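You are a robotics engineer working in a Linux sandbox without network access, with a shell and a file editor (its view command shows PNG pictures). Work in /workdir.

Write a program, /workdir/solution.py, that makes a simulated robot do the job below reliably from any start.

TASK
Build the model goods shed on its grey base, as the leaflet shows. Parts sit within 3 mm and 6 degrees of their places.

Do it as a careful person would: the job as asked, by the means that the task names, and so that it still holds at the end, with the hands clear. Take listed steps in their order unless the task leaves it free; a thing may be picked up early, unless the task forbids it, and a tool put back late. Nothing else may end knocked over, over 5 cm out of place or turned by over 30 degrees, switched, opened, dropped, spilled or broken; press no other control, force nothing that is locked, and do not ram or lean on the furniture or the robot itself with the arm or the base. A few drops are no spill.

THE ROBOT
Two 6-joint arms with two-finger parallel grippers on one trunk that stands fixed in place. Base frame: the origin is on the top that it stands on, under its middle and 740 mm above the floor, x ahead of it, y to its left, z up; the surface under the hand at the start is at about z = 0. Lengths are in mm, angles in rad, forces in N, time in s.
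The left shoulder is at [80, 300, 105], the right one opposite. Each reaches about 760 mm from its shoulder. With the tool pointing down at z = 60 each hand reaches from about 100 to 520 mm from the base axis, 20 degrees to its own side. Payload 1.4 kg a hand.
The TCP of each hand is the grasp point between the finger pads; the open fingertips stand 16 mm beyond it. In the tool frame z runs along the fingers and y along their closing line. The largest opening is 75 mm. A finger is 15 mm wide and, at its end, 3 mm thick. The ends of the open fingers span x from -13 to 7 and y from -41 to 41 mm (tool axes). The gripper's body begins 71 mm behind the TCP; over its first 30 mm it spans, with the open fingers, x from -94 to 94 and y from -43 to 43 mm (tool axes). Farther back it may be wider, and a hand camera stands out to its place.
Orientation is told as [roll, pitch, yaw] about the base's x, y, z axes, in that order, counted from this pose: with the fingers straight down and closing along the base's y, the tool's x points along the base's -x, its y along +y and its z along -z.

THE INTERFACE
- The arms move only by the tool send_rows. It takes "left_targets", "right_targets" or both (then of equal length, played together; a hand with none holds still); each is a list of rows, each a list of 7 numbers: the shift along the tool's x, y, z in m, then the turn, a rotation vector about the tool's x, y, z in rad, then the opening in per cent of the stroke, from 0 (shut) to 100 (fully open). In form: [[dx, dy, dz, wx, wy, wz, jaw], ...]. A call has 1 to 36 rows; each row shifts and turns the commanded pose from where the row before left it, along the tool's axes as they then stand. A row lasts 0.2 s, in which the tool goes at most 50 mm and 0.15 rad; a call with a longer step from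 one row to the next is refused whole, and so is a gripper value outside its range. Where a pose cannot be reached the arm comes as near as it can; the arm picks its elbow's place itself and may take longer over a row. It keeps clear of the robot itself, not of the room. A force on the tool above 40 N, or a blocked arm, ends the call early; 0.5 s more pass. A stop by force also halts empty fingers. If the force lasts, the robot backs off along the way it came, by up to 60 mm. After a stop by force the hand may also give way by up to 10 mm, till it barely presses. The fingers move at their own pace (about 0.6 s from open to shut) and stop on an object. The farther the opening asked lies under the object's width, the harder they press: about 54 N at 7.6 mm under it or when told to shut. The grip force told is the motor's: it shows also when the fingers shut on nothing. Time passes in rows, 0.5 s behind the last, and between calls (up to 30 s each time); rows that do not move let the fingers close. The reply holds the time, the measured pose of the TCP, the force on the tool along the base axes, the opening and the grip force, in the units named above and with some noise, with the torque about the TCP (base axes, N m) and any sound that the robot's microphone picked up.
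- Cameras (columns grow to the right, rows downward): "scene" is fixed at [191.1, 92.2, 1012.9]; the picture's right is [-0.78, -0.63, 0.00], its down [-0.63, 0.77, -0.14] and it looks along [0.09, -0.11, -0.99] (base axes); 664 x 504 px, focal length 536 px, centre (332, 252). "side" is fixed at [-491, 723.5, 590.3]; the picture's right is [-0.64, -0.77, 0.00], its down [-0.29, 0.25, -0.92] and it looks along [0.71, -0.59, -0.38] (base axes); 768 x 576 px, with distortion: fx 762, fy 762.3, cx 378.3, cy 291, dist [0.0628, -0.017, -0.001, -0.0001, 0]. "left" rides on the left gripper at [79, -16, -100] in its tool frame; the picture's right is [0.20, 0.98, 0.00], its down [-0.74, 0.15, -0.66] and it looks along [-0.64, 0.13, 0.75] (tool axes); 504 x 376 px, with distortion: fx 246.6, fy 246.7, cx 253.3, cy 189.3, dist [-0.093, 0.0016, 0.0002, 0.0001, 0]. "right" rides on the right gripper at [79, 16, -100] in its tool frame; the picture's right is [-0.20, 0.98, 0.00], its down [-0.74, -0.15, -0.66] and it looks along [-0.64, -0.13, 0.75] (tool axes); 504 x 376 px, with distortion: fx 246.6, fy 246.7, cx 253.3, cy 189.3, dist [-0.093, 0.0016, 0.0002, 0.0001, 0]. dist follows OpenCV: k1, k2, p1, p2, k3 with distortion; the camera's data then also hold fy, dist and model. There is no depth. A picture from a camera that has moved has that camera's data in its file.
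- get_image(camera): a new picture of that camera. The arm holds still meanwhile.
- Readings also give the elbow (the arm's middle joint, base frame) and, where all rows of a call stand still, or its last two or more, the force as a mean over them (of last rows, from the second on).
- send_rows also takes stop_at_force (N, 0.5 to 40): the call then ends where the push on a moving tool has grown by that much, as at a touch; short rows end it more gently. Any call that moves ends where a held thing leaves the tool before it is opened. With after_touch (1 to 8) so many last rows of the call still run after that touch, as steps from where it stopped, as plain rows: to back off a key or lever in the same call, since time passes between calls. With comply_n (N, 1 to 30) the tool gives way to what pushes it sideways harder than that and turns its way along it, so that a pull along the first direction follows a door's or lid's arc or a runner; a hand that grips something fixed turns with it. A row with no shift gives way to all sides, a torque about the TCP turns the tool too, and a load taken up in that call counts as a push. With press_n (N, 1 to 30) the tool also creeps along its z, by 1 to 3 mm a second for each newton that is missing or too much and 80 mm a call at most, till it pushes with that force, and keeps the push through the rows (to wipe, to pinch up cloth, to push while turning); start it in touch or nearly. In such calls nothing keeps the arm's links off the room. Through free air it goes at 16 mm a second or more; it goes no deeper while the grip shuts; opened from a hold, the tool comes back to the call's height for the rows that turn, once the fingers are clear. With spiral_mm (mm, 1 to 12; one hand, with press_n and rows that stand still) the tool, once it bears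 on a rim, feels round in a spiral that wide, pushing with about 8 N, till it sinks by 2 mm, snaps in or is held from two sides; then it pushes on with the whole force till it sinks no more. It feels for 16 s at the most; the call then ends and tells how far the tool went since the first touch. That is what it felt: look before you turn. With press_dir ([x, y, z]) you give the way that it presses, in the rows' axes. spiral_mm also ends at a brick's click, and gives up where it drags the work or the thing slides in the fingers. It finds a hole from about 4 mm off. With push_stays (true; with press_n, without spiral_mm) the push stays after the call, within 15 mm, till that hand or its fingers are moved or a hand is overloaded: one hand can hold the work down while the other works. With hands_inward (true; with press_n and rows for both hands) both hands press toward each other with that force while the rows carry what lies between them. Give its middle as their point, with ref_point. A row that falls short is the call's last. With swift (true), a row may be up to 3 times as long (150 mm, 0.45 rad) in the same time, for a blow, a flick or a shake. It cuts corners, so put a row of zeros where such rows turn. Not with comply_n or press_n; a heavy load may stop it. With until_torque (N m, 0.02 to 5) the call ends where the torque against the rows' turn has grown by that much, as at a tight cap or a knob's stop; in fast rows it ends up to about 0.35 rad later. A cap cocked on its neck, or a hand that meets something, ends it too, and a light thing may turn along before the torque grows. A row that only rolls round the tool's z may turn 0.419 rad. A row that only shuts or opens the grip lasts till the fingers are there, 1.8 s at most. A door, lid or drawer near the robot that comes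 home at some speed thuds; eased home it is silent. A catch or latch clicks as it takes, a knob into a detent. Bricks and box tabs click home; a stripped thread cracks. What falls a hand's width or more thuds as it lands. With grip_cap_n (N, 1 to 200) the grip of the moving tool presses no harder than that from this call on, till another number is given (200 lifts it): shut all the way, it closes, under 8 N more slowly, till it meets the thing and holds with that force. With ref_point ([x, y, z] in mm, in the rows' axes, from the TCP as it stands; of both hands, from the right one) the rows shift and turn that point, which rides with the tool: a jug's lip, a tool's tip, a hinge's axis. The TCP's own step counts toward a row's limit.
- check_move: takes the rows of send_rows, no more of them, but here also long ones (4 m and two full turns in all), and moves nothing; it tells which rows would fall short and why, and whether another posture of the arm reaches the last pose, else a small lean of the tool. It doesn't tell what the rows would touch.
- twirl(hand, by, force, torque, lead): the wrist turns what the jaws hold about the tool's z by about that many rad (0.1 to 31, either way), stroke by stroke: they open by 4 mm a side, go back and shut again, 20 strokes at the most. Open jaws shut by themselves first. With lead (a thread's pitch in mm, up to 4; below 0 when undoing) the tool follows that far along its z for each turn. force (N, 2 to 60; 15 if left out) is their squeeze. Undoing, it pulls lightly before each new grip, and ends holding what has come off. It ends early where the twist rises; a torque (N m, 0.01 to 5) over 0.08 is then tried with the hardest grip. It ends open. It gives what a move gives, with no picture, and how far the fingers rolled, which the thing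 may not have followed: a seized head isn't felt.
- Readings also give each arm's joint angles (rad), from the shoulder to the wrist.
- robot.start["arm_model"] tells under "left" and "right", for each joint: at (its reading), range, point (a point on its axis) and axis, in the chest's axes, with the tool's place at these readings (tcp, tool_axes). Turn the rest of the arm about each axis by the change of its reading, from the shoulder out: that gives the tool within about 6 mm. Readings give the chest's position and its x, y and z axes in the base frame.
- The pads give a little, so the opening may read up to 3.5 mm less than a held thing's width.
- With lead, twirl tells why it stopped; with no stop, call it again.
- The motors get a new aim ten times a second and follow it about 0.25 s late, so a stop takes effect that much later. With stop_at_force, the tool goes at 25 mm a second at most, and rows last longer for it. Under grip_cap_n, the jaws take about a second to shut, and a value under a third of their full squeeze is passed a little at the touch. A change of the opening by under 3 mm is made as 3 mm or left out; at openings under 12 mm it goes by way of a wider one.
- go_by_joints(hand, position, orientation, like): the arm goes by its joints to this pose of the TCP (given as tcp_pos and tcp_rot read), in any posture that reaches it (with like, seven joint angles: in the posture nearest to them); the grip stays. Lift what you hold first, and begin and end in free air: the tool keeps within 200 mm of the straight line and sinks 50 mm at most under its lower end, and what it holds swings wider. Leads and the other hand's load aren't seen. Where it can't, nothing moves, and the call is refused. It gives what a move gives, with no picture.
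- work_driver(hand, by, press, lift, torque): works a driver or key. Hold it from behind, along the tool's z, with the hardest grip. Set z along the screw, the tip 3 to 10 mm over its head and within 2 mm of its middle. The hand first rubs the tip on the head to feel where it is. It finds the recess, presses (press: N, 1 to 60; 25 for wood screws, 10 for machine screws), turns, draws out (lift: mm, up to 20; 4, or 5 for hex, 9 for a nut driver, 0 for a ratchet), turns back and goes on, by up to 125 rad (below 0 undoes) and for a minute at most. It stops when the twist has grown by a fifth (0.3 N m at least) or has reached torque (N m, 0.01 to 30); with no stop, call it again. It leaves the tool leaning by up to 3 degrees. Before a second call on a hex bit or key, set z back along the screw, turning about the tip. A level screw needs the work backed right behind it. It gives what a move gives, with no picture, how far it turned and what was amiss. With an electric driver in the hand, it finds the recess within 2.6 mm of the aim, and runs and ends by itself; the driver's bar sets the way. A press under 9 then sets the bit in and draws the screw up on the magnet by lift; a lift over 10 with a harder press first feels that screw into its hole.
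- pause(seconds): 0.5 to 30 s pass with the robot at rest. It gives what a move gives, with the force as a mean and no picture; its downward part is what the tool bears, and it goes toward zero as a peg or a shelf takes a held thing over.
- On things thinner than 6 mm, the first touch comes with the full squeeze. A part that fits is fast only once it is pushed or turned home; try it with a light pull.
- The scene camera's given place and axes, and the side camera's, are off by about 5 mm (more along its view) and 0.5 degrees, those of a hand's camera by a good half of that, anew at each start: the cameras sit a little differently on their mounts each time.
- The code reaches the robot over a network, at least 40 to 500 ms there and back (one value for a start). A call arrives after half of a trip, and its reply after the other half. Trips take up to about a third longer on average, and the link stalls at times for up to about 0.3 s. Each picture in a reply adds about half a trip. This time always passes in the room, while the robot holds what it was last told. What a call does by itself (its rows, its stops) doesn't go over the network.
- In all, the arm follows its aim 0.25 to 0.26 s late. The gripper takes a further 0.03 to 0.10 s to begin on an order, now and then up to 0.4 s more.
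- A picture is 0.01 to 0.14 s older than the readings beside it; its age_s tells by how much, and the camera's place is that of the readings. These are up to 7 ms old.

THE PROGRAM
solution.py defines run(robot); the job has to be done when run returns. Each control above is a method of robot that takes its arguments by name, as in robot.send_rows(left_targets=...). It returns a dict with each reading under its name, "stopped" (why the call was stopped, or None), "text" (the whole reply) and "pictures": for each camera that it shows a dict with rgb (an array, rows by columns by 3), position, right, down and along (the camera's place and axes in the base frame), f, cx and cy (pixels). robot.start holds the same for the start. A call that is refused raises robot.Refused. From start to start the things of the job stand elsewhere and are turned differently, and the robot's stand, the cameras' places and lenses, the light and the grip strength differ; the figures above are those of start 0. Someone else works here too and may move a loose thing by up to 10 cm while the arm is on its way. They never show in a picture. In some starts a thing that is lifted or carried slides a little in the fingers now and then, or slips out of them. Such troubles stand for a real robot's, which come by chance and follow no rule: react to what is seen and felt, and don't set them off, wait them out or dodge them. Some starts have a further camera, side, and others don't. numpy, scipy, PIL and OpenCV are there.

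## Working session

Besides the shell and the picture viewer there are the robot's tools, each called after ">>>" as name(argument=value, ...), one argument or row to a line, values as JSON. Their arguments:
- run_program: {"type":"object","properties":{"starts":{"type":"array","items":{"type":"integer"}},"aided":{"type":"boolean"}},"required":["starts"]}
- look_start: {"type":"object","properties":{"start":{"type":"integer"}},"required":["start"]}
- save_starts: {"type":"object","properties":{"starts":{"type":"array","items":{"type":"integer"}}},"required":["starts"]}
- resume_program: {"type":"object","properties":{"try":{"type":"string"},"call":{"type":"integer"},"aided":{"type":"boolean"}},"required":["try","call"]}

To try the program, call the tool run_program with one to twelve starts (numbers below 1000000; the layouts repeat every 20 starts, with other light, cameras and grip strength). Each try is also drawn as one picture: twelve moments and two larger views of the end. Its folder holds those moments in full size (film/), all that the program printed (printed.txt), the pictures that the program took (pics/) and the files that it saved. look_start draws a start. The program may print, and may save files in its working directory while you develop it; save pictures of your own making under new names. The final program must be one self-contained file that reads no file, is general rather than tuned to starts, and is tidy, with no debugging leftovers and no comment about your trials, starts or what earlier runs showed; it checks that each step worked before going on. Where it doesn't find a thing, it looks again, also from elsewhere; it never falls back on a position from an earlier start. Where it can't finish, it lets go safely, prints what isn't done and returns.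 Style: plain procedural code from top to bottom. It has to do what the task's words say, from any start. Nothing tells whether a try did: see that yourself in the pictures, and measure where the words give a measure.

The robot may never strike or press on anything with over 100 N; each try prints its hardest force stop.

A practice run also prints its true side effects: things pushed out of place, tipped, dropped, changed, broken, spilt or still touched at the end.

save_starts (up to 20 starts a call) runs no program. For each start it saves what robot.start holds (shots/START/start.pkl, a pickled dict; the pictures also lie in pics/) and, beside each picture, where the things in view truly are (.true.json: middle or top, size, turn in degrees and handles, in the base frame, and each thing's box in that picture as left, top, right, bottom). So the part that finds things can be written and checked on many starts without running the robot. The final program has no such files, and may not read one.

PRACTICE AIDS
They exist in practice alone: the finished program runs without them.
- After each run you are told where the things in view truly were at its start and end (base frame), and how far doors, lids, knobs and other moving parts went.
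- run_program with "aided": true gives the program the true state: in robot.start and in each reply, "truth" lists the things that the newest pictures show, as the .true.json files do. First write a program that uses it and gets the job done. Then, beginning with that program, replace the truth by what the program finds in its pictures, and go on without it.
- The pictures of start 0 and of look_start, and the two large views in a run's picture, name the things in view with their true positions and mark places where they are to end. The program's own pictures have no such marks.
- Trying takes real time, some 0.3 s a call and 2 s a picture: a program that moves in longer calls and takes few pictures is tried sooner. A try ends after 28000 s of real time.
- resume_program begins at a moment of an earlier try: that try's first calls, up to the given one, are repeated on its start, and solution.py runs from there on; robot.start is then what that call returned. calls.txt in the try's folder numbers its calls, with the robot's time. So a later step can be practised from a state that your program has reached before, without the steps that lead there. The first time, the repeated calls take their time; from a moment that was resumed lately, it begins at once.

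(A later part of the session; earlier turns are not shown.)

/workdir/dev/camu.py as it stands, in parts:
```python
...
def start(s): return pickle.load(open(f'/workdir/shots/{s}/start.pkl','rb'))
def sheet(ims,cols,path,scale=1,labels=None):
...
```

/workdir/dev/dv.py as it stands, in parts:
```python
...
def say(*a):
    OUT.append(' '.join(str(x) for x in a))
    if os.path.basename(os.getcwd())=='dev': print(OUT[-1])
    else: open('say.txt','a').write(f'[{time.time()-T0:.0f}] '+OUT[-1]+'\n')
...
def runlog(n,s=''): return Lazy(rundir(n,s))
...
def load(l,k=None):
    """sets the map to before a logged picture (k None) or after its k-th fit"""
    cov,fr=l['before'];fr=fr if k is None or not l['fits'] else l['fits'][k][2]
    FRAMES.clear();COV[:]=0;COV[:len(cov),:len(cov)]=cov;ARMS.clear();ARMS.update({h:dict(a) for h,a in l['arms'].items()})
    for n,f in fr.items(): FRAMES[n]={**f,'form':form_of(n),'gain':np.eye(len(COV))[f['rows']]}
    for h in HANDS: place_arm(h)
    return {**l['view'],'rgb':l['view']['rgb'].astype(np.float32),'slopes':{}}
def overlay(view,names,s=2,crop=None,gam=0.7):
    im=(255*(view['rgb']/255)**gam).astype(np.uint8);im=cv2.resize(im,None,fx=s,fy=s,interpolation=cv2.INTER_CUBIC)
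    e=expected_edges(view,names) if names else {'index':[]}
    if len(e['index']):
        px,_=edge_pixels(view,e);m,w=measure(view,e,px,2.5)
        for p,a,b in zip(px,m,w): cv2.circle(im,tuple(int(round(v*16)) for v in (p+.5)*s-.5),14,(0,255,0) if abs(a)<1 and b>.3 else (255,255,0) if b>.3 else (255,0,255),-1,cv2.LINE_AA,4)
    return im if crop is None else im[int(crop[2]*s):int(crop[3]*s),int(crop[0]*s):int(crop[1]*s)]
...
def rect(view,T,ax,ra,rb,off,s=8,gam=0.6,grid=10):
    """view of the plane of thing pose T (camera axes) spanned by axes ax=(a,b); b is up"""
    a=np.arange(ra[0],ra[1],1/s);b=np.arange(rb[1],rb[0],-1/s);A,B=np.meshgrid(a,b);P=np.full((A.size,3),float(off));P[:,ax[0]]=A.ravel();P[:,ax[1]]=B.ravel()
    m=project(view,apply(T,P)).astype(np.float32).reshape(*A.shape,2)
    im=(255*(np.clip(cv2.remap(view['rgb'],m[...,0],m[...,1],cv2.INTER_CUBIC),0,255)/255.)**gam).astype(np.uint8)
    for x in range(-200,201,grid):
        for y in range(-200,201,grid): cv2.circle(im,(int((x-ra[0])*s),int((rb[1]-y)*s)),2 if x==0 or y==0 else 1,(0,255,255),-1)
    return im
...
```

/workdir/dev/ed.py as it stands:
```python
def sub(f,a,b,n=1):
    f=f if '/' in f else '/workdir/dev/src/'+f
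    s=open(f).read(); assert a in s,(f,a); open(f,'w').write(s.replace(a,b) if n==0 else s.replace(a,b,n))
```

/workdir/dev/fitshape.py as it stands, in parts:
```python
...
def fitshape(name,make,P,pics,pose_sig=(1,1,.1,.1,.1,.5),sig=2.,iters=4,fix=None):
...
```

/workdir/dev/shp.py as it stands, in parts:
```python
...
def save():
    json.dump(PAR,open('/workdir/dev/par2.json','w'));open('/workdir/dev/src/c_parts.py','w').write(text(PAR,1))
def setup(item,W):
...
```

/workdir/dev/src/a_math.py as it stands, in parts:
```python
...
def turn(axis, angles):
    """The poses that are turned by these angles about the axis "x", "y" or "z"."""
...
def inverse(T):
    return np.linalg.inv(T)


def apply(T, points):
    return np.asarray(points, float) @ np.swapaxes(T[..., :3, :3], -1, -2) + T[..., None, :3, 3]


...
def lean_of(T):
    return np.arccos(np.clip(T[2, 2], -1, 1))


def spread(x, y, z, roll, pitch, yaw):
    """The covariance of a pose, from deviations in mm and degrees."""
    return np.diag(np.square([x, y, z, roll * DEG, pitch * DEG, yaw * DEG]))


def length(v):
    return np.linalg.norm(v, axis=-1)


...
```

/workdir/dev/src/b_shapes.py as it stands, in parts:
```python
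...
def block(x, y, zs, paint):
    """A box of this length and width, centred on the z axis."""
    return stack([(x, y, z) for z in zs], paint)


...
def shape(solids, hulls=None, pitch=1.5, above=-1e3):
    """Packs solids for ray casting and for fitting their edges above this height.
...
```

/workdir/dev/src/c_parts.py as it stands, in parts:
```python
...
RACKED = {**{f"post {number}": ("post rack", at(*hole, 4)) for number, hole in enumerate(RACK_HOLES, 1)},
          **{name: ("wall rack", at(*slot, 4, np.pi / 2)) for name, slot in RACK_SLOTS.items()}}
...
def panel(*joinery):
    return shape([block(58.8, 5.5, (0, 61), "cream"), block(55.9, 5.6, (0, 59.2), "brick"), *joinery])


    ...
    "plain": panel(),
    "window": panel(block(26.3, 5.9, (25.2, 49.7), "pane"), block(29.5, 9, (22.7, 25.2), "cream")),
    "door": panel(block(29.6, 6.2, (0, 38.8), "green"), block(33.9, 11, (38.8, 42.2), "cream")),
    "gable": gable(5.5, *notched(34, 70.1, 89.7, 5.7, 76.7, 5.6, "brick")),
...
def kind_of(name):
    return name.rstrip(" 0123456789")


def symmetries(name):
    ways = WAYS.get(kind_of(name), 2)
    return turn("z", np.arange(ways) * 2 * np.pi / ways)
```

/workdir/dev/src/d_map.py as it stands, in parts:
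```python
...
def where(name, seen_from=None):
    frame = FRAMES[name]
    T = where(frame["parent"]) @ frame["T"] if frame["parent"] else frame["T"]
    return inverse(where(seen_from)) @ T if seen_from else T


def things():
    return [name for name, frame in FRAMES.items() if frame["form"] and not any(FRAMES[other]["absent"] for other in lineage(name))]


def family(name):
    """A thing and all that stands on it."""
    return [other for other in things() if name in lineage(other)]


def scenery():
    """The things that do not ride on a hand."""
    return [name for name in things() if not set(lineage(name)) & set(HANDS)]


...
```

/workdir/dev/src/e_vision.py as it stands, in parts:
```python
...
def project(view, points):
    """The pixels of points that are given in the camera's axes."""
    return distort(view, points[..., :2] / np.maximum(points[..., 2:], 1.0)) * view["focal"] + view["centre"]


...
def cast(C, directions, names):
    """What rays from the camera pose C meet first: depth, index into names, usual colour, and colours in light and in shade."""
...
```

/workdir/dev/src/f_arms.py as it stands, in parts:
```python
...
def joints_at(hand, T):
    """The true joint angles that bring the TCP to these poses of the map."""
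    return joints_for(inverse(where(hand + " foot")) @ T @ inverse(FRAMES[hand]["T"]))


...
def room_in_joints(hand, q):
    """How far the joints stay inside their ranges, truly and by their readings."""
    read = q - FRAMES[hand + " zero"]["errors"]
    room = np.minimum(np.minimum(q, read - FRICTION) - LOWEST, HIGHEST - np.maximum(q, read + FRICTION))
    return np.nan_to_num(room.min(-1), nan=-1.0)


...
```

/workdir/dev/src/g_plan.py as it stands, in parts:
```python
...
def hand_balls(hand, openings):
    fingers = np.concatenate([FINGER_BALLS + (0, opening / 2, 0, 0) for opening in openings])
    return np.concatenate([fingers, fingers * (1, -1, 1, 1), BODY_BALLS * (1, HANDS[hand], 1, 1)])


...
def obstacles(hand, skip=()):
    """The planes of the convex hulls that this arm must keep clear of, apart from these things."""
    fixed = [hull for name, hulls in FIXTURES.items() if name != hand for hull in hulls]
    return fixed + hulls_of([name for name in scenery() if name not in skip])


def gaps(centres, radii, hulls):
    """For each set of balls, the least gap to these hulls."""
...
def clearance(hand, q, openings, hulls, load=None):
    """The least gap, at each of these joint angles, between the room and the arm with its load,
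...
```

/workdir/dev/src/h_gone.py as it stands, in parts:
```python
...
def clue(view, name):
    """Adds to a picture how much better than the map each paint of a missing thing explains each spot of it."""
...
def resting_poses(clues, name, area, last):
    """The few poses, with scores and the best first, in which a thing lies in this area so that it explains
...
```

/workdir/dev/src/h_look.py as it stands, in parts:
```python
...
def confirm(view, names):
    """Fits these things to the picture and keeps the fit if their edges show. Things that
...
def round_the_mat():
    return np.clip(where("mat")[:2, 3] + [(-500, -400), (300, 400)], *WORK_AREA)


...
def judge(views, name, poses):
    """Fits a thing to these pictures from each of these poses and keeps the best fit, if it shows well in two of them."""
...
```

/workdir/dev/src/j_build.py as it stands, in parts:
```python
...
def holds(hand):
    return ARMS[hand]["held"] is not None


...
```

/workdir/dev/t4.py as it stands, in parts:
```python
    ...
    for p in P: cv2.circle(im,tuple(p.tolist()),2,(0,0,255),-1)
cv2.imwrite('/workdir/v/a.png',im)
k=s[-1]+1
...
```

```bash
cd /workdir/dev; cat > t12.py <<'EOF'
from dv import *
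import dv
n,st,name=int(sys.argv[1]),sys.argv[2],sys.argv[3];L=runlog(n,st);idx=[int(x) for x in sys.argv[4:]]
load(L[idx[0]]);last=where(name);clues=[];ims=[];views=[];dv.say=lambda *a:print(*a) if a[0]!='  fit' else None
for i in idx:
    v=load(L[i]);put(name,last,TUMBLED);FRAMES[name]['absent']=True;t=time.time()
    if L[i]['hand']!='scene': confirm(v,[o for o in scenery() if FRAMES[o]['sure']]);views.append((v,where(v['camera'])))
    clues.append(clue(v,name));t1=time.time()
    found=resting_poses(clues,name,round_the_mat(),last[:3,3])
    print(i,f'{t1-t:.1f}s {time.time()-t1:.1f}s',[(round(float(s),2),T[:3,3].round(),T[:3,2]) for s,T in found[:3]])
    FRAMES[name].update(T=found[0][1],absent=False)
    p=project(v,apply(where(name,v['camera']),[(0,0,25)]))[0].astype(int);r=45 if L[i]['hand']=='scene' else 90;p=p.clip(r,v['size']-r)
    ims.append(overlay(v,[name],270//r,(p[0]-r,p[0]+r,p[1]-r,p[1]+r)))
vs=[]
for k,(v,C) in enumerate(views[-3:]):
    put(f'lookout {k}',C,spread(.7,.7,.7,.2,.2,.2));vs.append({**v,'camera':f'lookout {k}'})
if len(vs)>1: t=time.time();print(judge(vs,name,[T for s,T in found]),time.time()-t,where(name)[:3,3],where(name)[:3,2])
sheet(ims,3,'/workdir/v/a.png',.7,idx)
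EOF
export OMP_NUM_THREADS=1; python t12.py 25 1005 'window 1' 100 101 102 103 104
```

```text
100 1.4s 1.0s [(0.5, array([372.,  43.,   4.]), array([-0.22,  0.79,  0.57])), (0.44, array([373.,  40.,  50.]), array([-0.26,  0.79, -0.55])), (0.31, array([391.,  75.,  24.]), array([-0.94, -0.27, -0.19]))]
101 0.6s 1.5s [(0.66, array([373.,  44.,   4.]), array([-0.33,  0.76,  0.56])), (0.55, array([351.,  93.,  28.]), array([ 0.35, -0.84, -0.42])), (0.5, array([392.,  80.,  14.]), array([-0.9 , -0.4 ,  0.15]))]
102 0.9s 2.0s [(0.92, array([376.,  42.,   6.]), array([-0.36,  0.86,  0.37])), (0.66, array([391.,  80.,  12.]), array([-0.9 , -0.41,  0.18])), (0.56, array([365.,  35.,  32.]), array([-0.05,  0.87, -0.49]))]
103 0.5s 2.4s [(1.16, array([373.,  41.,   5.]), array([-0.27,  0.89,  0.38])), (0.83, array([363.,  37.,  35.]), array([ 0.03,  0.85, -0.53])), (0.77, array([335.,  56.,   9.]), array([0.89, 0.44, 0.1 ]))]
104 0.5s 2.5s [(1.19, array([373.,  41.,   6.]), array([-0.3 ,  0.92,  0.26])), (1.06, array([333.,  60.,   7.]), array([0.92, 0.34, 0.18])), (0.85, array([396.,  63.,  17.]), array([-1.  ,  0.04,  0.05]))]
  judged [373.39  41.25   5.78] [-0.3   0.92  0.26] [0.83 0.58 0.62] [0.75 0.6  0.58]
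  judged [332.68  59.84   7.11] [0.92 0.34 0.18] [0.49 0.28 0.34] [0.44 0.31 0.36]
  judged [396.05  63.03  17.05] [-1.    0.04  0.05] [0.38 0.18 0.39] [0.35 0.19 0.36]
  judged [355.53 101.25  18.32] [ 0.28 -0.96 -0.06] [0.58 0.44 0.52] [0.48 0.39 0.43]
True 1.253361463546753 [374.4   41.86   5.23] [-0.31  0.89  0.33]
```

View /workdir/v/a.png

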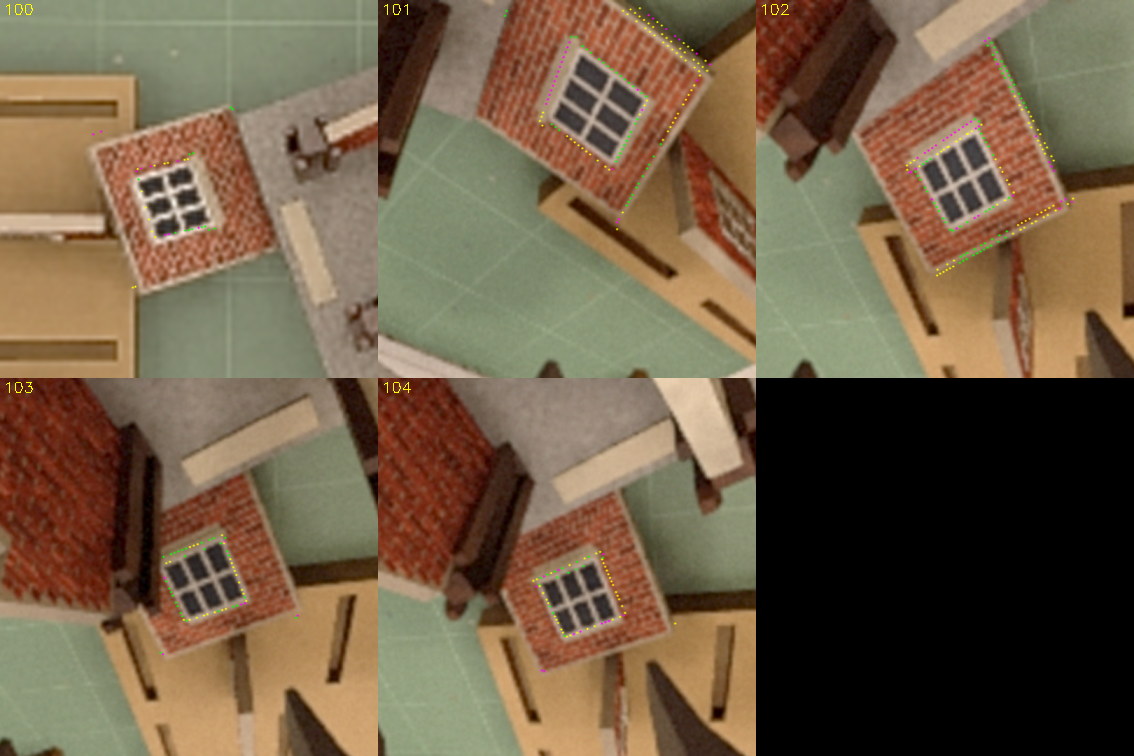

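```bash
cd /workdir/dev; export OMP_NUM_THREADS=1; cp ../v/a.png ../v/b.png; python t12.py 25 1012 roof 154 155 156 163 164; cp ../v/a.png ../v/c.png; cp ../v/b.png ../v/a.png
```

```text
154 1.1s 0.9s [(0.77, array([ 216., -567.,   62.]), array([ 0.98, -0.16,  0.12])), (0.71, array([ 256., -571.,   96.]), array([-0.89,  0.15, -0.43])), (0.69, array([ 215., -581.,   60.]), array([ 0.38,  0.08, -0.92]))]
155 0.4s 1.3s [(1.34, array([ 231., -581.,   54.]), array([ 0.82, -0.25, -0.51])), (1.29, array([ 217., -570.,   64.]), array([ 0.96, -0.27, -0.08])), (1.23, array([ 269., -600.,   68.]), array([-0.91,  0.24, -0.35]))]
156 0.5s 1.7s [(2.27, array([ 232., -584.,   50.]), array([ 0.87, -0.16, -0.47])), (2.2, array([ 239., -586.,   52.]), array([-0.44,  0.12, -0.89])), (2.06, array([ 240., -593.,   54.]), array([-0.35,  0.09, -0.93]))]
163 0.3s 2.2s [(3.23, array([ 230., -589.,   51.]), array([ 0.87, -0.16, -0.46])), (3.09, array([ 229., -578.,   55.]), array([ 0.04,  0.03, -1.  ])), (2.97, array([ 238., -582.,   52.]), array([ 0.77, -0.23, -0.6 ]))]
164 0.4s 2.6s [(3.91, array([ 236., -585.,   54.]), array([-0.3 ,  0.11, -0.95])), (3.66, array([ 230., -587.,   50.]), array([ 0.8 , -0.21, -0.57])), (3.52, array([ 239., -582.,   55.]), array([-0.22,  0.07, -0.97]))]
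  judged [ 236.3  -584.87   54.47] [-0.3   0.11 -0.95] [0.59 0.33 0.33] [0.4  0.29 0.26]
  judged [ 230.49 -586.72   50.42] [ 0.8  -0.21 -0.57] [0.69 0.63 0.57] [0.69 0.66 0.55]
  judged [ 239.04 -582.04   54.51] [-0.22  0.07 -0.97] [0.6  0.34 0.32] [0.41 0.3  0.26]
  judged [ 257.09 -575.16   14.63] [-0.04 -0.12  0.99] [0.37 0.24 0.25] [0.2  0.16 0.15]
True 2.987687587738037 [ 231.6  -583.98   52.1 ] [ 0.85 -0.17 -0.5 ]
```

View /workdir/v/c.png

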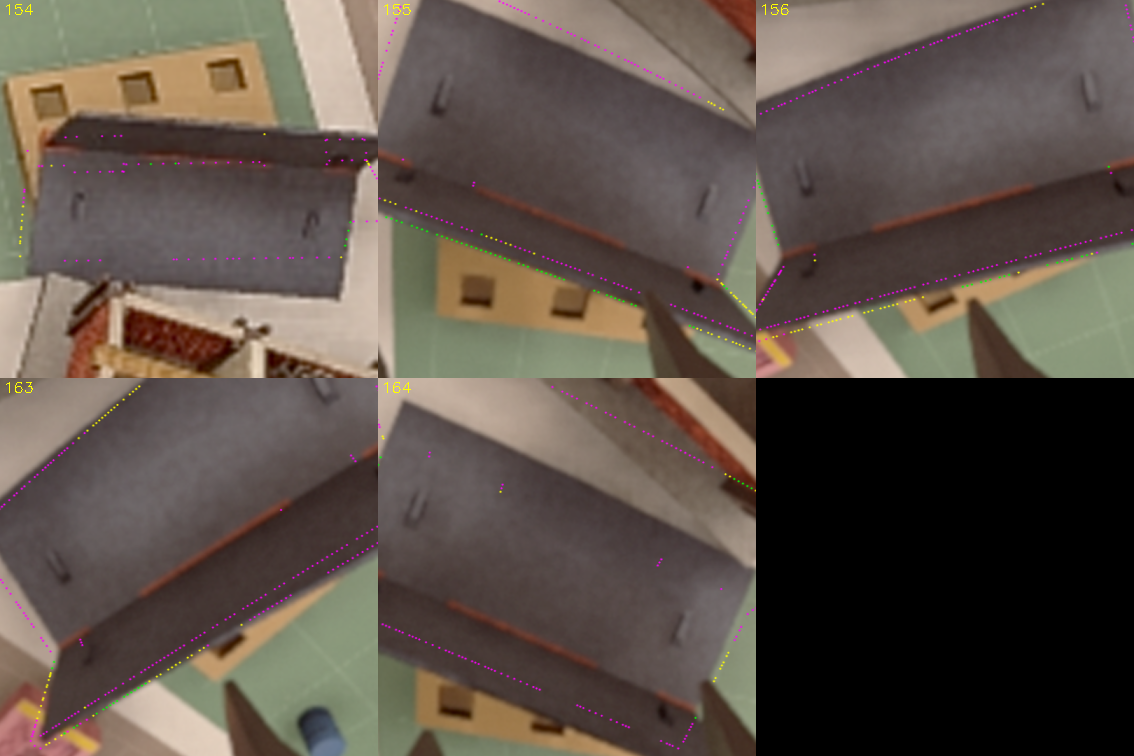

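```bash
cd /workdir/dev; export OMP_NUM_THREADS=1; cat > t13.py <<'EOF'
from dv import *
L=runlog(25,'1006');ims=[];lab=[]
for name in('door','roof','beam'):
    idx=[i for i in range(95,len(L)) if any(a['held']==name for a in L[i]['arms'].values())];print(name,idx)
    for i in (idx[0]-2,idx[0]-1,idx[-1]):
        v=load(L[i],-1);ims.append(overlay(v,[],1.5,(102,402,0,260)));lab.append(i)
sheet(ims,3,'/workdir/v/a.png',1,lab)
EOF
python t13.py
```

```text
door [107, 108, 109, 110]
roof [138, 139, 140]
beam [126, 127, 128, 132, 133, 134]
```

View /workdir/v/a.png

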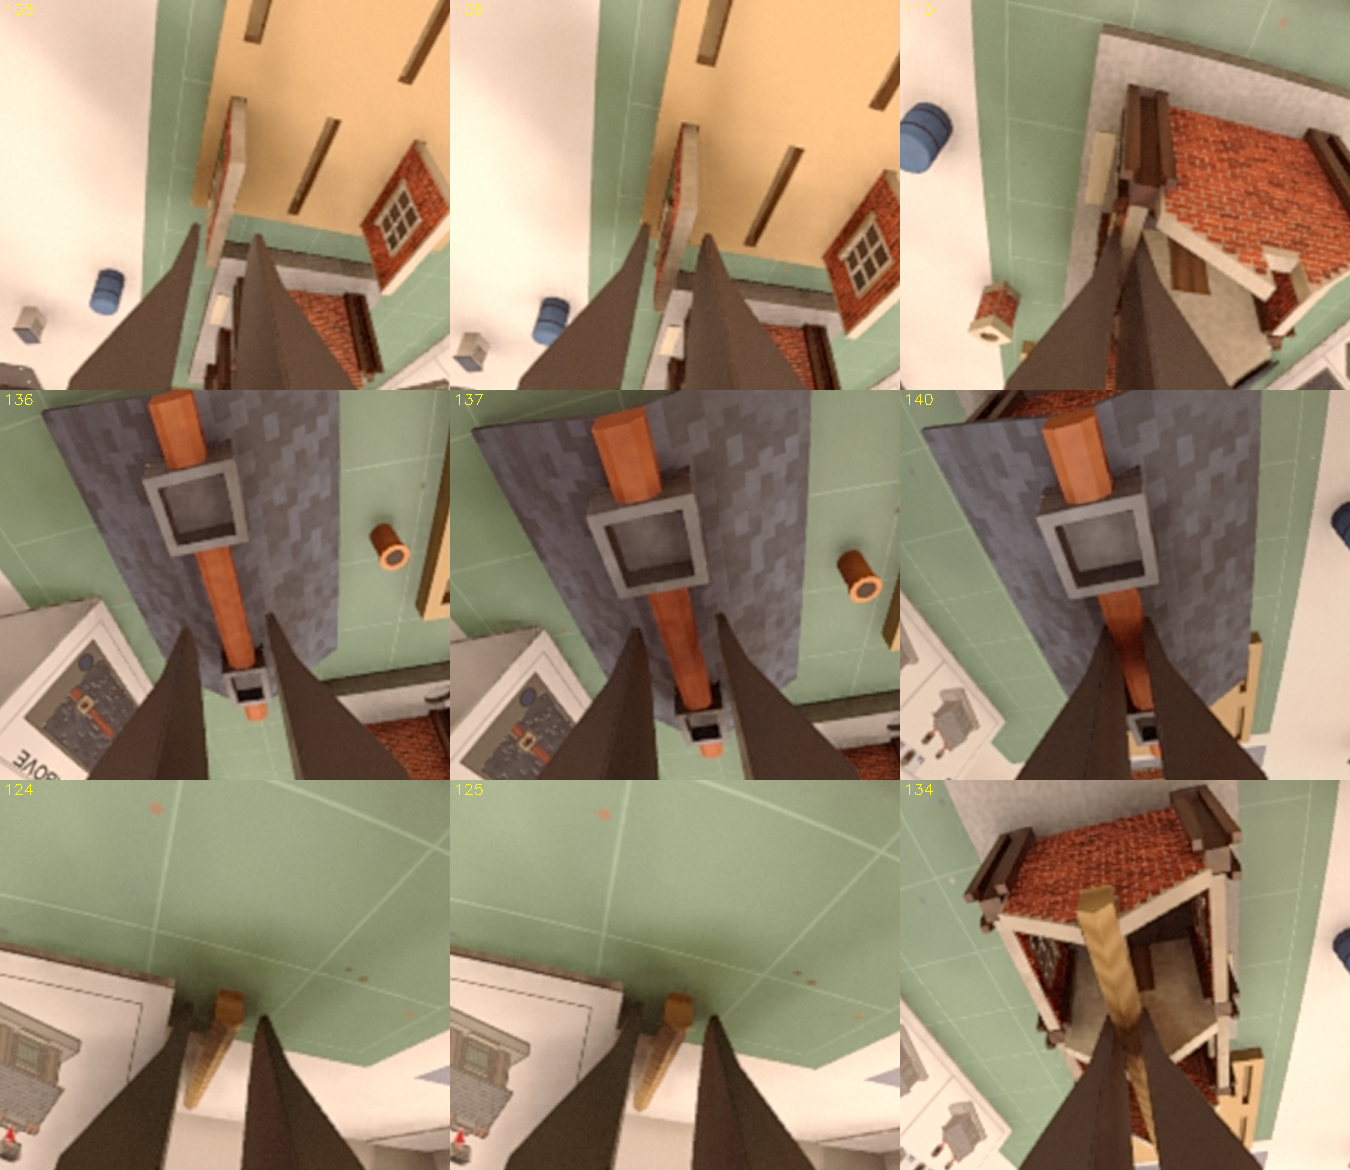

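```bash
cd /workdir/dev; export OMP_NUM_THREADS=1; cat > t13.py <<'EOF'
from dv import *
L=runlog(25,'1006');res=[]
for i in range(2,135):
    l=L[i]
    if l['hand']=='scene': continue
    v=load(l,-1);T=where('door',v['camera']);c=inverse(T)[:3,3]-(0,0,40);P=apply(T,[(0,0,40)]);p=project(v,P)[0]
    if (p>40).all() and (p<v['size']-40).all() and P[0,2]>0 and things()[cast(where(v['camera']),P/P[:,2:],things())[1][0]]=='door': res.append((abs(c[1])/length(c)**2,i,np.sign(c[1])))
ims=[];lab=[]
for _,i,sg in sorted(res)[::-1][:8:2]:
    v=load(L[i],-1);ims.append(rect(v,where('door',v['camera']),(0,2),(-35,35),(-5,66),2.8*sg,5));lab.append(i)
sheet(ims,4,'/workdir/v/a.png',1,lab)
EOF
python t13.py
```

```text
(no output)
```

View /workdir/v/a.png

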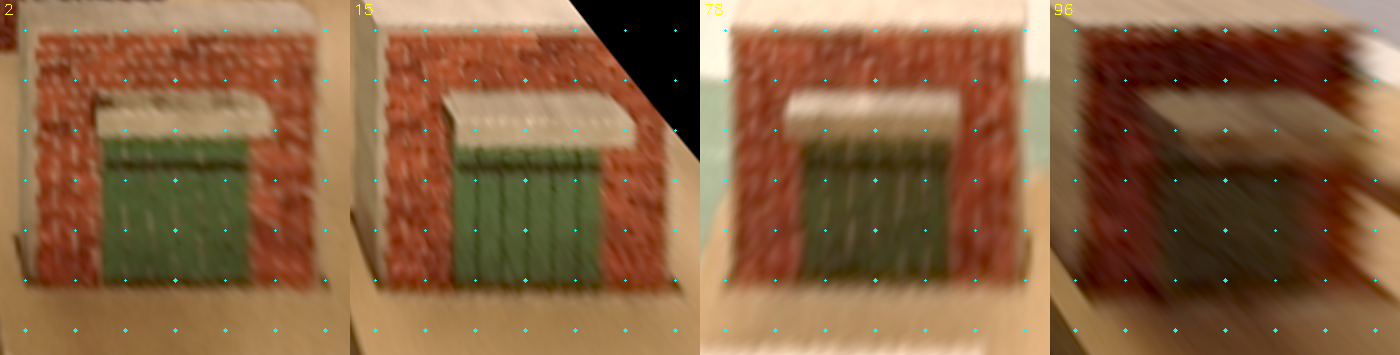

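```bash
cd /workdir/dev; cat fitshape.py; cat t11.py | head -30
```

```text
"""fits shape parameters of one kind to logged pictures; each picture has a free small nudge"""
from dv import *
import dv
from scipy.spatial import cKDTree
def fitshape(name,make,P,pics,pose_sig=(1,1,.1,.1,.1,.5),sig=2.,iters=4,fix=None):
    P=dict(P);keys=list(P);nud={i:np.zeros(6) for i in range(len(pics))}
    for it in range(iters):
        F=make(**P);D=[]
        for k in keys:
            G=make(**{**P,k:P[k]+.05});f=lambda S:np.c_[S['strewn'][:,:3],10*np.abs(S['strewn'][:,3:6])]
            j=cKDTree(f(G)).query(f(F))[1];d=G['strewn'][j,:3]-F['strewn'][:,:3];w=G['strewn'][j,3:6];d-=w*(d*w).sum(1)[:,None];d[length(d)>.3]=0;D.append(d/.05)
        tree=cKDTree(F['strewn'][:,:3]);H=np.eye(len(keys))/sig**2;b=np.zeros(len(keys));back=[];tot=[]
        for i,(l,k) in enumerate(pics):
            v=load(l,k);FRAMES[name]['form']=F
            if 'mat' in FRAMES: FRAMES['mat']['T']=FRAMES['mat']['T']@at(z=-.9)
            if fix: fix()
            FRAMES[name]['T']=FRAMES[name]['T']@nudge(nud[i]);e=expected_edges(v,[name],2.)
            if len(e['index'])<10: continue
            px,mv=edge_pixels(v,e);m,w=measure(v,e,px,3.5 if it<2 else 2.5);J=np.einsum('nc,nck->nk',e['across'],mv);j=tree.query(e['points'])[1]
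            Js=np.stack([(J[:,:3]*d[j]).sum(1) for d in D],1);W=w**2/(1+(m/(2 if it<2 else 1))**2)**2/.6**2;I=np.linalg.inv(spread(*pose_sig))
            A=np.linalg.inv((J.T*W)@J+I);ro=J.T@(W*m)-I@nud[i];B=(Js.T*W)@J;H+=(Js.T*W)@Js-B@A@B.T;b+=Js.T@(W*m)-B@A@ro;back.append((i,A,B,ro));tot.append(np.abs(m[w>.3]))
        x=np.linalg.solve(H,b);sd=np.sqrt(np.diag(np.linalg.inv(H)))
        for k,d in zip(keys,x): P[k]+=d
        for i,A,B,ro in back: nud[i]=nud[i]+A@(ro-B.T@x)
        print(it,len(back),np.median(np.concatenate(tot)).round(3),' '.join(f'{k}={P[k]:.2f}({s:.2f})' for k,s in zip(keys,sd)))
    return P,nud
def lathe(profile,paint,sides=20):
    t=np.arange(sides)*2*np.pi/sides
    return solid([(r*np.cos(a),r*np.sin(a),z) for r,z in profile for a in t],paint)
from diag import *
import dv
dv.say=lambda *a:None
for s in (3,0,6):
  for n,nxt in (('plain','window 1'),('door','window 2'),('beam','roof'),('pot',None)):
    upto(s,nxt);o=[]
    for k in range(4):
        t=time.time();h,q=viewpoint(apply(where(n),FRAMES[n]['form']['outline']),[n]);put('lookout',where(h+' foot')@links(q)[3]@FRAMES[h+' camera']['T'],np.zeros((6,6)));o.append(len(expected_edges({**LENSES[h],'camera':'lookout'},[n])['index']))
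    print(s,n,o,round(time.time()-t,1))
```

```bash
cd /workdir/dev; export OMP_NUM_THREADS=1; cat > t13.py <<'EOF'
from fitshape import *
dv.say=lambda *a:None
for name,make,P in (('door',lambda w,t,z0,z1,gw,gt:panel(block(gw,gt,(0,z0),'green'),block(w,t,(z0,z1),'cream')),dict(w=34,t=12,z0=42.5,z1=47.5,gw=29.6,gt=6.2)),
  ('window 2',lambda w,t,z0,z1,gw,gt,z2:panel(block(gw,gt,(z1,z2),'pane'),block(w,t,(z0,z1),'cream')),dict(w=29.5,t=9,z0=22.7,z1=25.2,gw=26.3,gt=5.9,z2=49.7))):
  pics=[]
  for st in('1006','1009','1012'):
    L=runlog(25,st);res=[]
    for i in range(2,135):
      l=L[i]
      if l['hand']=='scene' or not l['fits']: continue
      v=load(l,-1);T=where(name,v['camera']);c=inverse(T)[:3,3]-(0,0,40);P0=apply(T,[(0,0,40)]);p=project(v,P0)[0]
      if (p>40).all() and (p<v['size']-40).all() and P0[0,2]>0 and FRAMES[name]['sure'] and things()[cast(where(v['camera']),P0/P0[:,2:],things())[1][0]]==name: res.append((abs(c[1])/length(c)**2,i))
    pics+=[(L[i],-1) for _,i in sorted(res)[::-1][:10]]
  fitshape(name,make,P,pics,pose_sig=(.4,.4,.2,.3,.2,.5))
EOF
python t13.py
```

```text
0 30 0.988 w=34.02(0.12) t=11.65(0.08) z0=42.65(0.07) z1=47.02(0.06) gw=30.28(0.24) gt=6.53(0.19)
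1 30 0.239 w=33.97(0.11) t=11.42(0.07) z0=42.47(0.06) z1=46.90(0.05) gw=30.18(0.23) gt=6.49(0.18)
2 30 0.193 w=33.93(0.12) t=11.39(0.08) z0=42.49(0.06) z1=46.94(0.06) gw=30.12(0.25) gt=6.47(0.19)
3 30 0.186 w=33.92(0.12) t=11.36(0.08) z0=42.48(0.06) z1=46.94(0.06) gw=30.09(0.25) gt=6.46(0.19)
0 30 1.015 w=29.29(0.24) t=10.00(0.18) z0=23.15(0.15) z1=24.87(0.13) gw=26.56(0.11) gt=6.21(0.12) z2=49.77(0.14)
1 30 0.274 w=27.73(0.50) t=9.54(0.33) z0=21.79(0.45) z1=25.36(0.18) gw=26.72(0.27) gt=6.37(0.23) z2=49.77(2.00)
2 30 0.263 w=28.16(0.23) t=9.71(0.20) z0=22.47(0.15) z1=25.02(0.16) gw=27.54(0.26) gt=5.81(0.20) z2=49.77(2.00)
3 30 0.28 w=28.44(0.22) t=10.14(0.17) z0=23.01(0.15) z1=25.11(0.11) gw=27.04(0.13) gt=6.08(0.13) z2=49.81(0.10)
```

```bash
cd /workdir/dev; export OMP_NUM_THREADS=1; python plan.py 0 1 2 3 4 5 6 7 8 9 10 11 12 13 14 15 16 17 18 19 > a.txt; cat a.txt; cat > src/i_grasp.py <<'EOF'


# ---------------------------------------------------------------- choosing a grasp

# Where the pads may press each kind of part: the point, the turn of their closing line from the
# part's y axis in degrees, the part's width there, and how far beyond the TCP that point may lie.
PANEL_EDGES = [((0, 0, z), 90, 58.8, (12, 15, 18)) for z in (30, 45)]
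PANEL_HOLDS = [((x, 0, z), 0, 5.5, (0, 8)) for x in (-8, 0, 8) for z in (44, 48, 53)] + PANEL_EDGES
GABLE_HOLDS = ([((x, 0, z), 0, 5.5, (0,)) for x in (-8, 0, 8) for z in (42, 54, 66)]
               + [((0, 0, z), 90, 70.8, (12, 15, 18)) for z in (35, 55)])
HOLDS = {
    "post": [((0, 0, 57), 0, 16, (0, 9, 12)), ((0, 0, 45), 0, 16, (9, 12))],
    "plain": PANEL_HOLDS, "window": PANEL_HOLDS, "gable": GABLE_HOLDS, "partition": GABLE_HOLDS,
    "door": [((x, 0, 45), 0, 11.4, (0, 5)) for x in (-8, 0, 8)] + [((x, 0, 55), 0, 5.5, (9,)) for x in (-8, 0, 8)] + PANEL_EDGES,
    "beam": [((x, 0, 7), 0, 10, (9, 11, 13)) for x in (-68, -42, -34, -26, 26, 34, 42, 68)],
    "roof": [((50, 0, 46), 180, 27.8, (5, 8)), ((-47, 0, 46), 0, 21.8, (6.5, 9)),
             *[((x, 0, 46), 180 * (x > 0), 12, (9, 11)) for x in (-25, -10, 10, 25)]],
    "chimney": [((0, 0, 36), 0, 21.8, (-8, 0, 7, 10))],
    "vent": [((0, 0, 23), across, width, (0, 4, 9, 12)) for across, width in ((0, 17), (90, 24.8))],
    "barrel": [((x, 0, 22), 0, 21.4, (0, 5, 9)) for x in (-2.5, 0, 2.5)],
    "pot": [((0, 0, 19), 0, 13.3, (3, 6, 9)), ((0, 0, 14), 0, 13.3, (11, 13))],
}
PAD = np.array([(x, 0, z) for x in np.linspace(-4, 7, 6) for z in np.linspace(-12, 13, 18)])
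JAW_ROOM = 15.0  # by how much the fingers open wider than the part


def grasps(name):
    """The poses of the TCP on a part in which a hand touches it with the pads alone, the part's
    width at each, and how firm each is: the more of the pads it covers, the firmer."""
    found, form = [], FRAMES[name]["form"]
    tilts = turn("y", np.arange(-180, 180, 10) * DEG) @ DOWN
    for point, across, width, depths in HOLDS[kind_of(name)]:
        balls = np.concatenate([hand_balls(hand, [width + 2]) for hand in HANDS])
        for depth in depths:
            poses = at(*point, across * DEG) @ tilts @ at(z=-depth)
            poses = poses[gaps(apply(poses, balls[:, :3]), balls[:, 3], form["pieces"]) > 0]
            covered = (gaps(apply(poses, PAD)[:, :, None], 0, form["hulls"]) < 0).mean(1) ** 0.5
            found += [(T, width, share * (1 - length(point[:2]) / 600)) for T, share in zip(poses, covered)]
    poses, widths, firmness = map(np.array, zip(*found))
    return poses, widths, firmness / firmness.max()


def headroom(name, T, grasp):
    """How far the hand must rise from this grasp to be clear above the part in pose T."""
    top = apply(T, FRAMES[name]["form"]["outline"])[..., 2].max(-1)
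    return top + 28 - (T @ grasp)[..., 2, 3]


def ease(hand, name, T, poses, widths, entry=None):
    """From 0 to 1, for each turn of the part that looks the same and each grasp: how well the hand
    takes the part from pose T or, given the depth of its seat, sets it there."""
    poses = symmetries(name)[:, None] @ poses
    worth, tools, hulls = np.zeros(poses.shape[:2]), T @ poses, obstacles(hand, family(name))
    middle = apply(T, FRAMES[name]["form"]["outline"]).mean(0) + (0, 0, (entry or 0) + 5)
    for width in np.unique(widths):
        some = np.nonzero((tools[..., 2, 2] < -0.4) & (widths == width))
        heights = (np.full(len(some[0]), entry + 10) if entry else headroom(name, T, poses[some]))[:, None] * (0, 0.2, 0.5, 1)
        q = joints_at(hand, at(z=heights, yaw=0 * heights) @ tools[some][:, None])
        room = room_in_joints(hand, q).min(-1)
        some, q, room = tuple(index[room > 0.01] for index in some), q[room > 0.01], room[room > 0.01]
        gap = clearance(hand, q, (width, min(width + JAW_ROOM, STROKE)), hulls).min(1)
        upright = np.exp(-(np.arcsin(-tools[some][:, 2, 0]) - 5 * DEG) ** 2)
        sight = np.linspace((tools[some] @ FRAMES[hand + " camera"]["T"])[:, :3, 3], middle, 14, axis=1)[:, :-2]
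        seen = np.interp(gaps(sight, 0, hulls), (-3, 3), (0.65, 1)) if entry else 1
        worth[some] = np.interp(gap, (-7, -1, 1, 3, 8), (0, 0.03, 0.3, 0.65, 1)) * np.minimum(room / 0.1, 1) ** 0.5 * upright * seen
    return worth


def spare_places(name):
    """Places (support, pose on it, depth) where a part can be put down for a new grasp: free places
    in its rack, and free spots on the table, where it stands up or, if it has fallen over, lies."""
    form, hulls = FRAMES[name]["form"], obstacles(None, family(name) + ["mat"])[1:]
    places = [(rack, place, 10) for other, (rack, place) in RACKED.items()
              if name in RACKED and rack == RACKED[name][0] and (other == name or FRAMES[other]["parent"] == "base")
              and FRAMES[other]["form"]["high"][0] >= form["high"][0]]
    filling = np.concatenate([form["outline"], (form["outline"] + form["outline"].mean(0)) / 2])
    for rest in [np.eye(4)] + [at(z=form["high"][1]) @ turn("x", np.pi / 2)] * int(lean_of(where(name)) > 30 * DEG):
        spots = RANDOM.uniform(*np.clip(round_the_mat(), (130, -900), (500, 900)), (3000, 2))
        poses = at(*spots.T, yaw=RANDOM.uniform(-np.pi, np.pi, len(spots))) @ rest
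        free = gaps(apply(poses, filling), 0, hulls)
        places += [(None, poses[k], 8) for k in np.argsort(-np.minimum(free, 25), kind="stable")[:40] if free[k] > 8]
    return places


def pose_of(place):
    return where(place[0]) @ place[1] if place[0] else place[1]


def steadiness(name, place):
    """Less than 1 where a wall would stand free on its edge."""
    return 0.5 if not place[0] and lean_of(place[1]) < 45 * DEG and FRAMES[name]["form"]["high"][0] > 29 > FRAMES[name]["form"]["high"][1] else 1.0


def plan_move(name, goal):
    """The best next move of a part toward its goal: the hand, the grasp, the part's width there and the
    place to bring it to, which is a spare one if no grasp serves both for taking it and for the goal."""
    poses, widths, firmness = grasps(name)

    def eases(T, entry=None):
        return np.array([ease(hand, name, T, poses, widths, entry) for hand in HANDS])

    def link(start, end):
        """How well each hand and grasp serves for a move, given its ease at either end."""
        low, high = np.sort([start.max(1), end.max(1)], 0)
        return low * (0.8 + 0.2 * high) * firmness

    def through(start, stop):
        """The worth of the way to the goal by a stop: that of its worst move, and less for each extra move."""
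        worth = link(start, stop["in"]).max()
        return stop["share"] * (min(worth, stop["onward"]) + 1e-3 * worth * stop["onward"])

    here, stops = eases(where(name)), [{"place": goal, "in": eases(pose_of(goal), goal[2]), "share": 1.0, "onward": 1.0}]
    wanted = 0.3 * min(link(end, end).max() for end in (here, stops[0]["in"]))
    for place in [] if through(here, stops[0]) >= wanted else spare_places(name):
        out = eases(pose_of(place))
        stops.append({"place": place, "in": eases(pose_of(place), place[2]), "out": out,
                      "share": 0.5 * steadiness(name, place), "onward": through(out, stops[0])})
        if through(here, stops[-1]) > 1.2 * wanted:
            break
    for stop in stops[1:]:
        stop["onward"] = max(through(stop["out"], other) for other in stops)
    stop = max(stops, key=lambda stop: through(here, stop))
    side, k = np.unravel_index(link(here, stop["in"]).argmax(), (len(HANDS), len(poses)))
    before, after = symmetries(name)[[here[side, :, k].argmax(), stop["in"][side, :, k].argmax()]]
    support, T, entry = stop["place"]
    move = list(HANDS)[side], before @ poses[k], widths[k], (support, T @ after @ inverse(before), entry)
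    say("STEP", name, move[0], round(through(here, stop), 2), "tilt", round(np.arcsin(-(where(name) @ move[1])[2, 0]) / DEG), move[1][:3, 3], move[2], round(firmness[k], 2), move[3][0], move[3][1][:3, 3], round(lean_of(T) / DEG))
    return move if through(here, stop) > 0 else None


def spare_place(hand, name):
    """The best place to put down the part that this hand holds."""
    grasp, width = where(hand, name)[None], np.array([ARMS[hand]["width"]])
    worths = [(worth * steadiness(name, place), (place[0], place[1] @ turned, place[2])) for place in spare_places(name)
              for worth, turned in zip(ease(hand, name, pose_of(place), grasp, width, place[2])[:, 0], symmetries(name))]
    return max(worths, key=first)[1]
EOF
cat > /tmp/e1.py <<'EOF'
from ed import sub
sub('c_parts.py','block(29.6, 6.2, (0, 38.8), "green"), block(33.9, 11, (38.8, 42.2), "cream")','block(30.1, 6.4, (0, 42.5), "green"), block(33.9, 11.4, (42.5, 47), "cream")')
sub('c_parts.py','block(29.5, 9, (22.7, 25.2), "cream")','block(29, 9.7, (22.7, 25.2), "cream")')
EOF
PYTHONPATH=. python /tmp/e1.py; python plan.py > b.txt; cat b.txt
```

```text
 0 r1:9 r1:9 r1:9 r1:9 r2:9 r1:9 r4:6 r4:6 l2:9 l3:6 r2:7 r3:4 l3:6 l2:3 r-1:4 l5:2 r2:6 l-3:4 r2:5 3
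 1 r1:9 r1:9 r1:9 r1:9 r1:9 r1:9 l1:9 l1:9 l2:9 l2:7 l2:7 r1:7 l2:7 l1:4 r1:4 l3:8 r1:7 r0:3 l2:6 3
 2 r1:9 r1:9 r1:9 r1:9 r1:9 r1:9 l2:9 r4:6 l2:9 r3:6 r2:7 r2:7 r2:7 l-2:3 r1:4 l3:8 l3:5 l-2:6 l3:5 3
 3 r1:9 r1:9 r1:9 r1:9 r1:9 r1:9 l1:9 l1:9 l2:9 l2:7 l2:7 l1:7 l2:7 l1:4 r1:4 l2:9 l1:7 r5:4 l2:6 3
 4 r1:9 r1:9 r1:9 r1:9 r1:9 r1:9 l1:9 l1:9 l2:4 l2:6 r2:7 l1:7 l2:7 l1:4 r1:4 r1:9 r2:6 r-4:4 r2:6 3
 5 r1:9 r1:9 r1:9 r1:9 r1:9 r1:9 l1:9 l2:9 l1:9 l1:2>r3:5 r2:7 r2:7 l2:7 l2:2 r1:4 r1:9 r2:6 * r-2:5 4
 6 r1:9 r1:9 r1:9 r1:9 r1:9 r1:9 l1:4 l1:9 r5:4 l2:7 l3:6 l2:3 r3:6 l3:0 r1:4 r2:9 r4:4 r5:4 r2:6 3
 7 r1:9 r1:9 r1:9 r1:9 r1:9 r1:9 l1:9 l1:9 l2:9 l2:7 l2:7 l1:7 l2:7 l0:4 r1:4 r1:9 l2:6 l0:5 r2:6 4
 8 r1:9 r1:9 r1:9 r1:9 r1:9 r1:9 l-1:7 l1:9 r5:4 l2:7 r2:7 l1:7 l2:7 l1:4 r1:4 l3:8 * r-3:4 r2:6 3
 9 r1:9 r1:9 r1:9 r1:9 r1:9 r1:9 l2:8 l1:9 r5:4 l2:7 r2:7 l1:7 r3:5 l1:4 r1:4 l3:8 r2:6 r-3:4 r2:6 3
10 r0:9 r0:7 r1:9 r1:9 r1:9 r1:9 l1:9 l1:9 r4:6 l2:7 r2:7 l1:7 l2:7 l2:2 r1:2>r1:4 r1:9 r1:7 r5:4 r2:6 4
11 r1:9 r1:9 r1:9 r1:9 r1:9 r1:9 r4:6 r4:6 l1:9 l2:7 r2:7 r1:7 l2:7 l1:4 r0:4 l2:9 r1:7 r-1:3 l2:6 3
12 r1:9 r1:9 r1:9 r1:9 r1:9 r1:9 r1:9 r1:9 r1:9 r2:7 r2:7 r1:7 r2:7 r0:4 r0:4 r1:9 r1:7 r-1:3 r2:6 2
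13 r1:9 r1:9 r1:9 r1:9 r1:9 r1:9 l1:9 l1:9 l2:9 l2:7 l2:7 l1:7 l2:7 l0:4 r1:4 r1:9 l4:3 l0:5 l2:6 4
14 r1:9 r1:9 r1:9 r1:9 r1:9 r1:9 l2:9 l1:9 l2:6 l3:6 r2:7 r1:7 l2:7 l-1:3 r1:4 r1:9 l2:6 r-4:4 r2:6 3
15 r1:9 r3:8 r1:9 r1:9 r1:9 r1:9 l2:9 l1:9 l3:5 l3:6 l3:6 l2:7 l2:7 l1:3 r2:3 r2:9 l2:6 r-4:4 l3:5 3
16 r1:9 r1:9 l1:9 r1:9 r1:9 l2:9 l1:9 l1:9 l1:9 l2:7 l2:7 l2:7 l2:7 l0:4 r0:2>l1:4 l2:9 l2:6 r0:2 l2:6 4
17 r1:9 r1:9 r1:9 r1:9 r1:9 r1:9 l2:9 l1:9 l-2:6 l2:7 r2:7 l1:7 l2:7 l1:4 r1:4 r1:8 l2:6 r-3:4 r2:6 2
18 r1:9 r1:9 r1:9 r1:9 r1:9 r1:9 l-2:6 r4:6 l1:9 l2:7 r2:7 r2:7 l2:7 r0:4 r1:4 r2:9 r1:7 l-3:5 l2:6 2
19 r1:9 r1:9 r1:9 r1:9 r1:9 r1:9 l2:9 l1:9 r5:4 l2:7 r2:7 l1:7 l2:7 l1:4 r1:4 r2:9 r2:6 r5:4 l3:5 3
   post post post post post post part gabl gabl plai wind door wind beam roof chim vent barr pot 
 0 r0:9 r0:9 r0:9 r0:9 r2:8 r0:9 r4:6 r4:6 l2:9 l3:5 r2:6 r2:2 l3:5 l2:3 r-2:5 l5:2 r2:5 l-3:4 r3:3 3
 1 r0:9 r0:9 r0:9 r0:9 r0:9 r1:9 l1:9 l1:9 l2:9 l2:6 l2:6 r1:6 l2:6 l1:3 r1:6 l3:7 r1:6 r0:3 l2:4 3
 2 r1:9 r0:9 r0:9 r0:9 r0:9 r0:9 l2:9 r4:6 l2:9 r3:5 r2:6 r1:5 r2:6 l-2:2 r1:7 l3:7 l3:4 l-2:5 l3:3 3
 3 r0:9 r0:9 r0:9 r0:9 r0:9 r0:9 l1:9 l1:9 l2:9 l2:6 l2:6 l1:6 l2:6 l1:3 r1:7 l2:8 l1:6 r5:3 l2:4 3
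 4 r0:9 r1:9 r0:9 r0:9 r0:9 r0:9 l1:9 l1:9 l2:4 l3:5 r2:6 l1:6 l2:6 l1:3 r1:7 r1:8 r2:6 r-4:3 r2:4 4
 5 r0:9 r0:9 r0:9 r0:9 r0:9 r0:9 l1:9 l2:9 l1:9 l1:2>r3:5 r2:6 r1:4 l2:6 l2:2 r1:7 r1:8 r2:6 * r-2:3 4
 6 r0:9 r1:9 r0:9 r0:9 r0:9 r0:9 l1:4 l1:9 r5:4 l2:6 l3:5 l3:2 r3:5 l3:0 r1:7 r2:8 r4:4 r5:3 r2:4 4
 7 r0:9 r1:9 r0:9 r0:9 r0:9 r0:9 l1:9 l1:9 l2:9 l2:6 l2:6 l1:6 l2:6 l0:3 r1:7 r1:8 l2:6 l0:4 r2:4 4
 8 r0:9 r1:9 r0:9 r0:9 r0:9 r0:9 l-1:7 l1:9 r5:4 l2:6 r2:6 l1:6 l2:6 l1:3 r1:7 l3:7 * r-3:3 r2:4 3
 9 r0:9 r0:9 r0:9 r0:9 r0:9 r0:9 l2:8 l1:9 r5:4 l2:6 r2:6 l1:5 l3:5 l1:3 r1:7 l3:7 r2:5 r-3:3 r2:4 3
10 r0:9 r0:8 r0:9 r0:9 r0:9 r0:9 l1:9 l1:9 r4:6 r2:6 r2:6 l1:6 l2:6 l2:2 r1:3>r1:7 r1:8 r1:6 r5:3 r2:4 5
11 r0:9 r0:9 r0:9 r0:9 r0:9 r0:9 r4:6 r4:6 l1:9 l2:6 l2:6 r1:6 l2:6 l1:3 r1:6 l2:8 r1:6 r-1:3 l2:4 4
12 r0:9 r0:9 r0:9 r1:9 r0:9 r0:9 r1:9 r1:9 r1:9 r2:6 r2:6 r1:6 r2:6 r0:3 r1:6 r1:8 r1:6 r-1:3 r2:4 2
13 r0:9 r1:9 r0:9 r0:9 r0:9 r0:9 l1:9 l1:9 l2:9 l2:6 l2:6 l1:6 l2:6 l0:3 r1:7 r1:8 l4:3 l0:4 l2:4 4
14 r0:9 r1:9 r0:9 r0:9 r0:9 r0:9 l2:9 l1:9 l2:6 l3:5 r2:6 r1:6 l2:6 l-1:3 r1:7 r1:8 l2:5 r-4:3 r2:4 4
15 r1:9 r3:7 r0:9 r1:9 r0:9 r1:9 l2:9 l1:9 l3:5 l3:5 r3:5 l1:5 l2:6 l1:3 r1:5 r2:8 l2:5 r-4:3 l3:3 3
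16 r0:9 r1:9 r0:9 r1:9 r1:9 l2:8 l1:9 l1:9 l1:9 l2:6 l2:6 l1:5 l2:6 l0:3 l4:4 l2:8 r2:5 r0:1 l2:4 4
17 r0:9 r1:9 r0:9 r0:9 r0:9 r0:9 l2:9 l1:9 l-2:6 l2:6 r2:6 r1:6 l2:6 l1:3 r1:7 r1:7 l2:6 r-3:3 r2:4 3
18 r0:9 r0:9 r0:9 r0:9 r1:9 r0:9 l-2:6 r4:6 l1:9 l2:6 l2:6 r1:5 l2:6 r0:4 r1:6 r2:8 r1:6 l-3:4 l2:4 3
19 r0:9 r1:9 r0:9 r0:9 r0:9 r0:9 l2:9 l1:9 r5:4 l2:6 r2:6 l1:6 l2:6 l1:3 r1:7 r2:8 r2:6 r5:3 l3:3 4
   post post post post post post part gabl gabl plai wind door wind beam roof chim vent barr pot 
```

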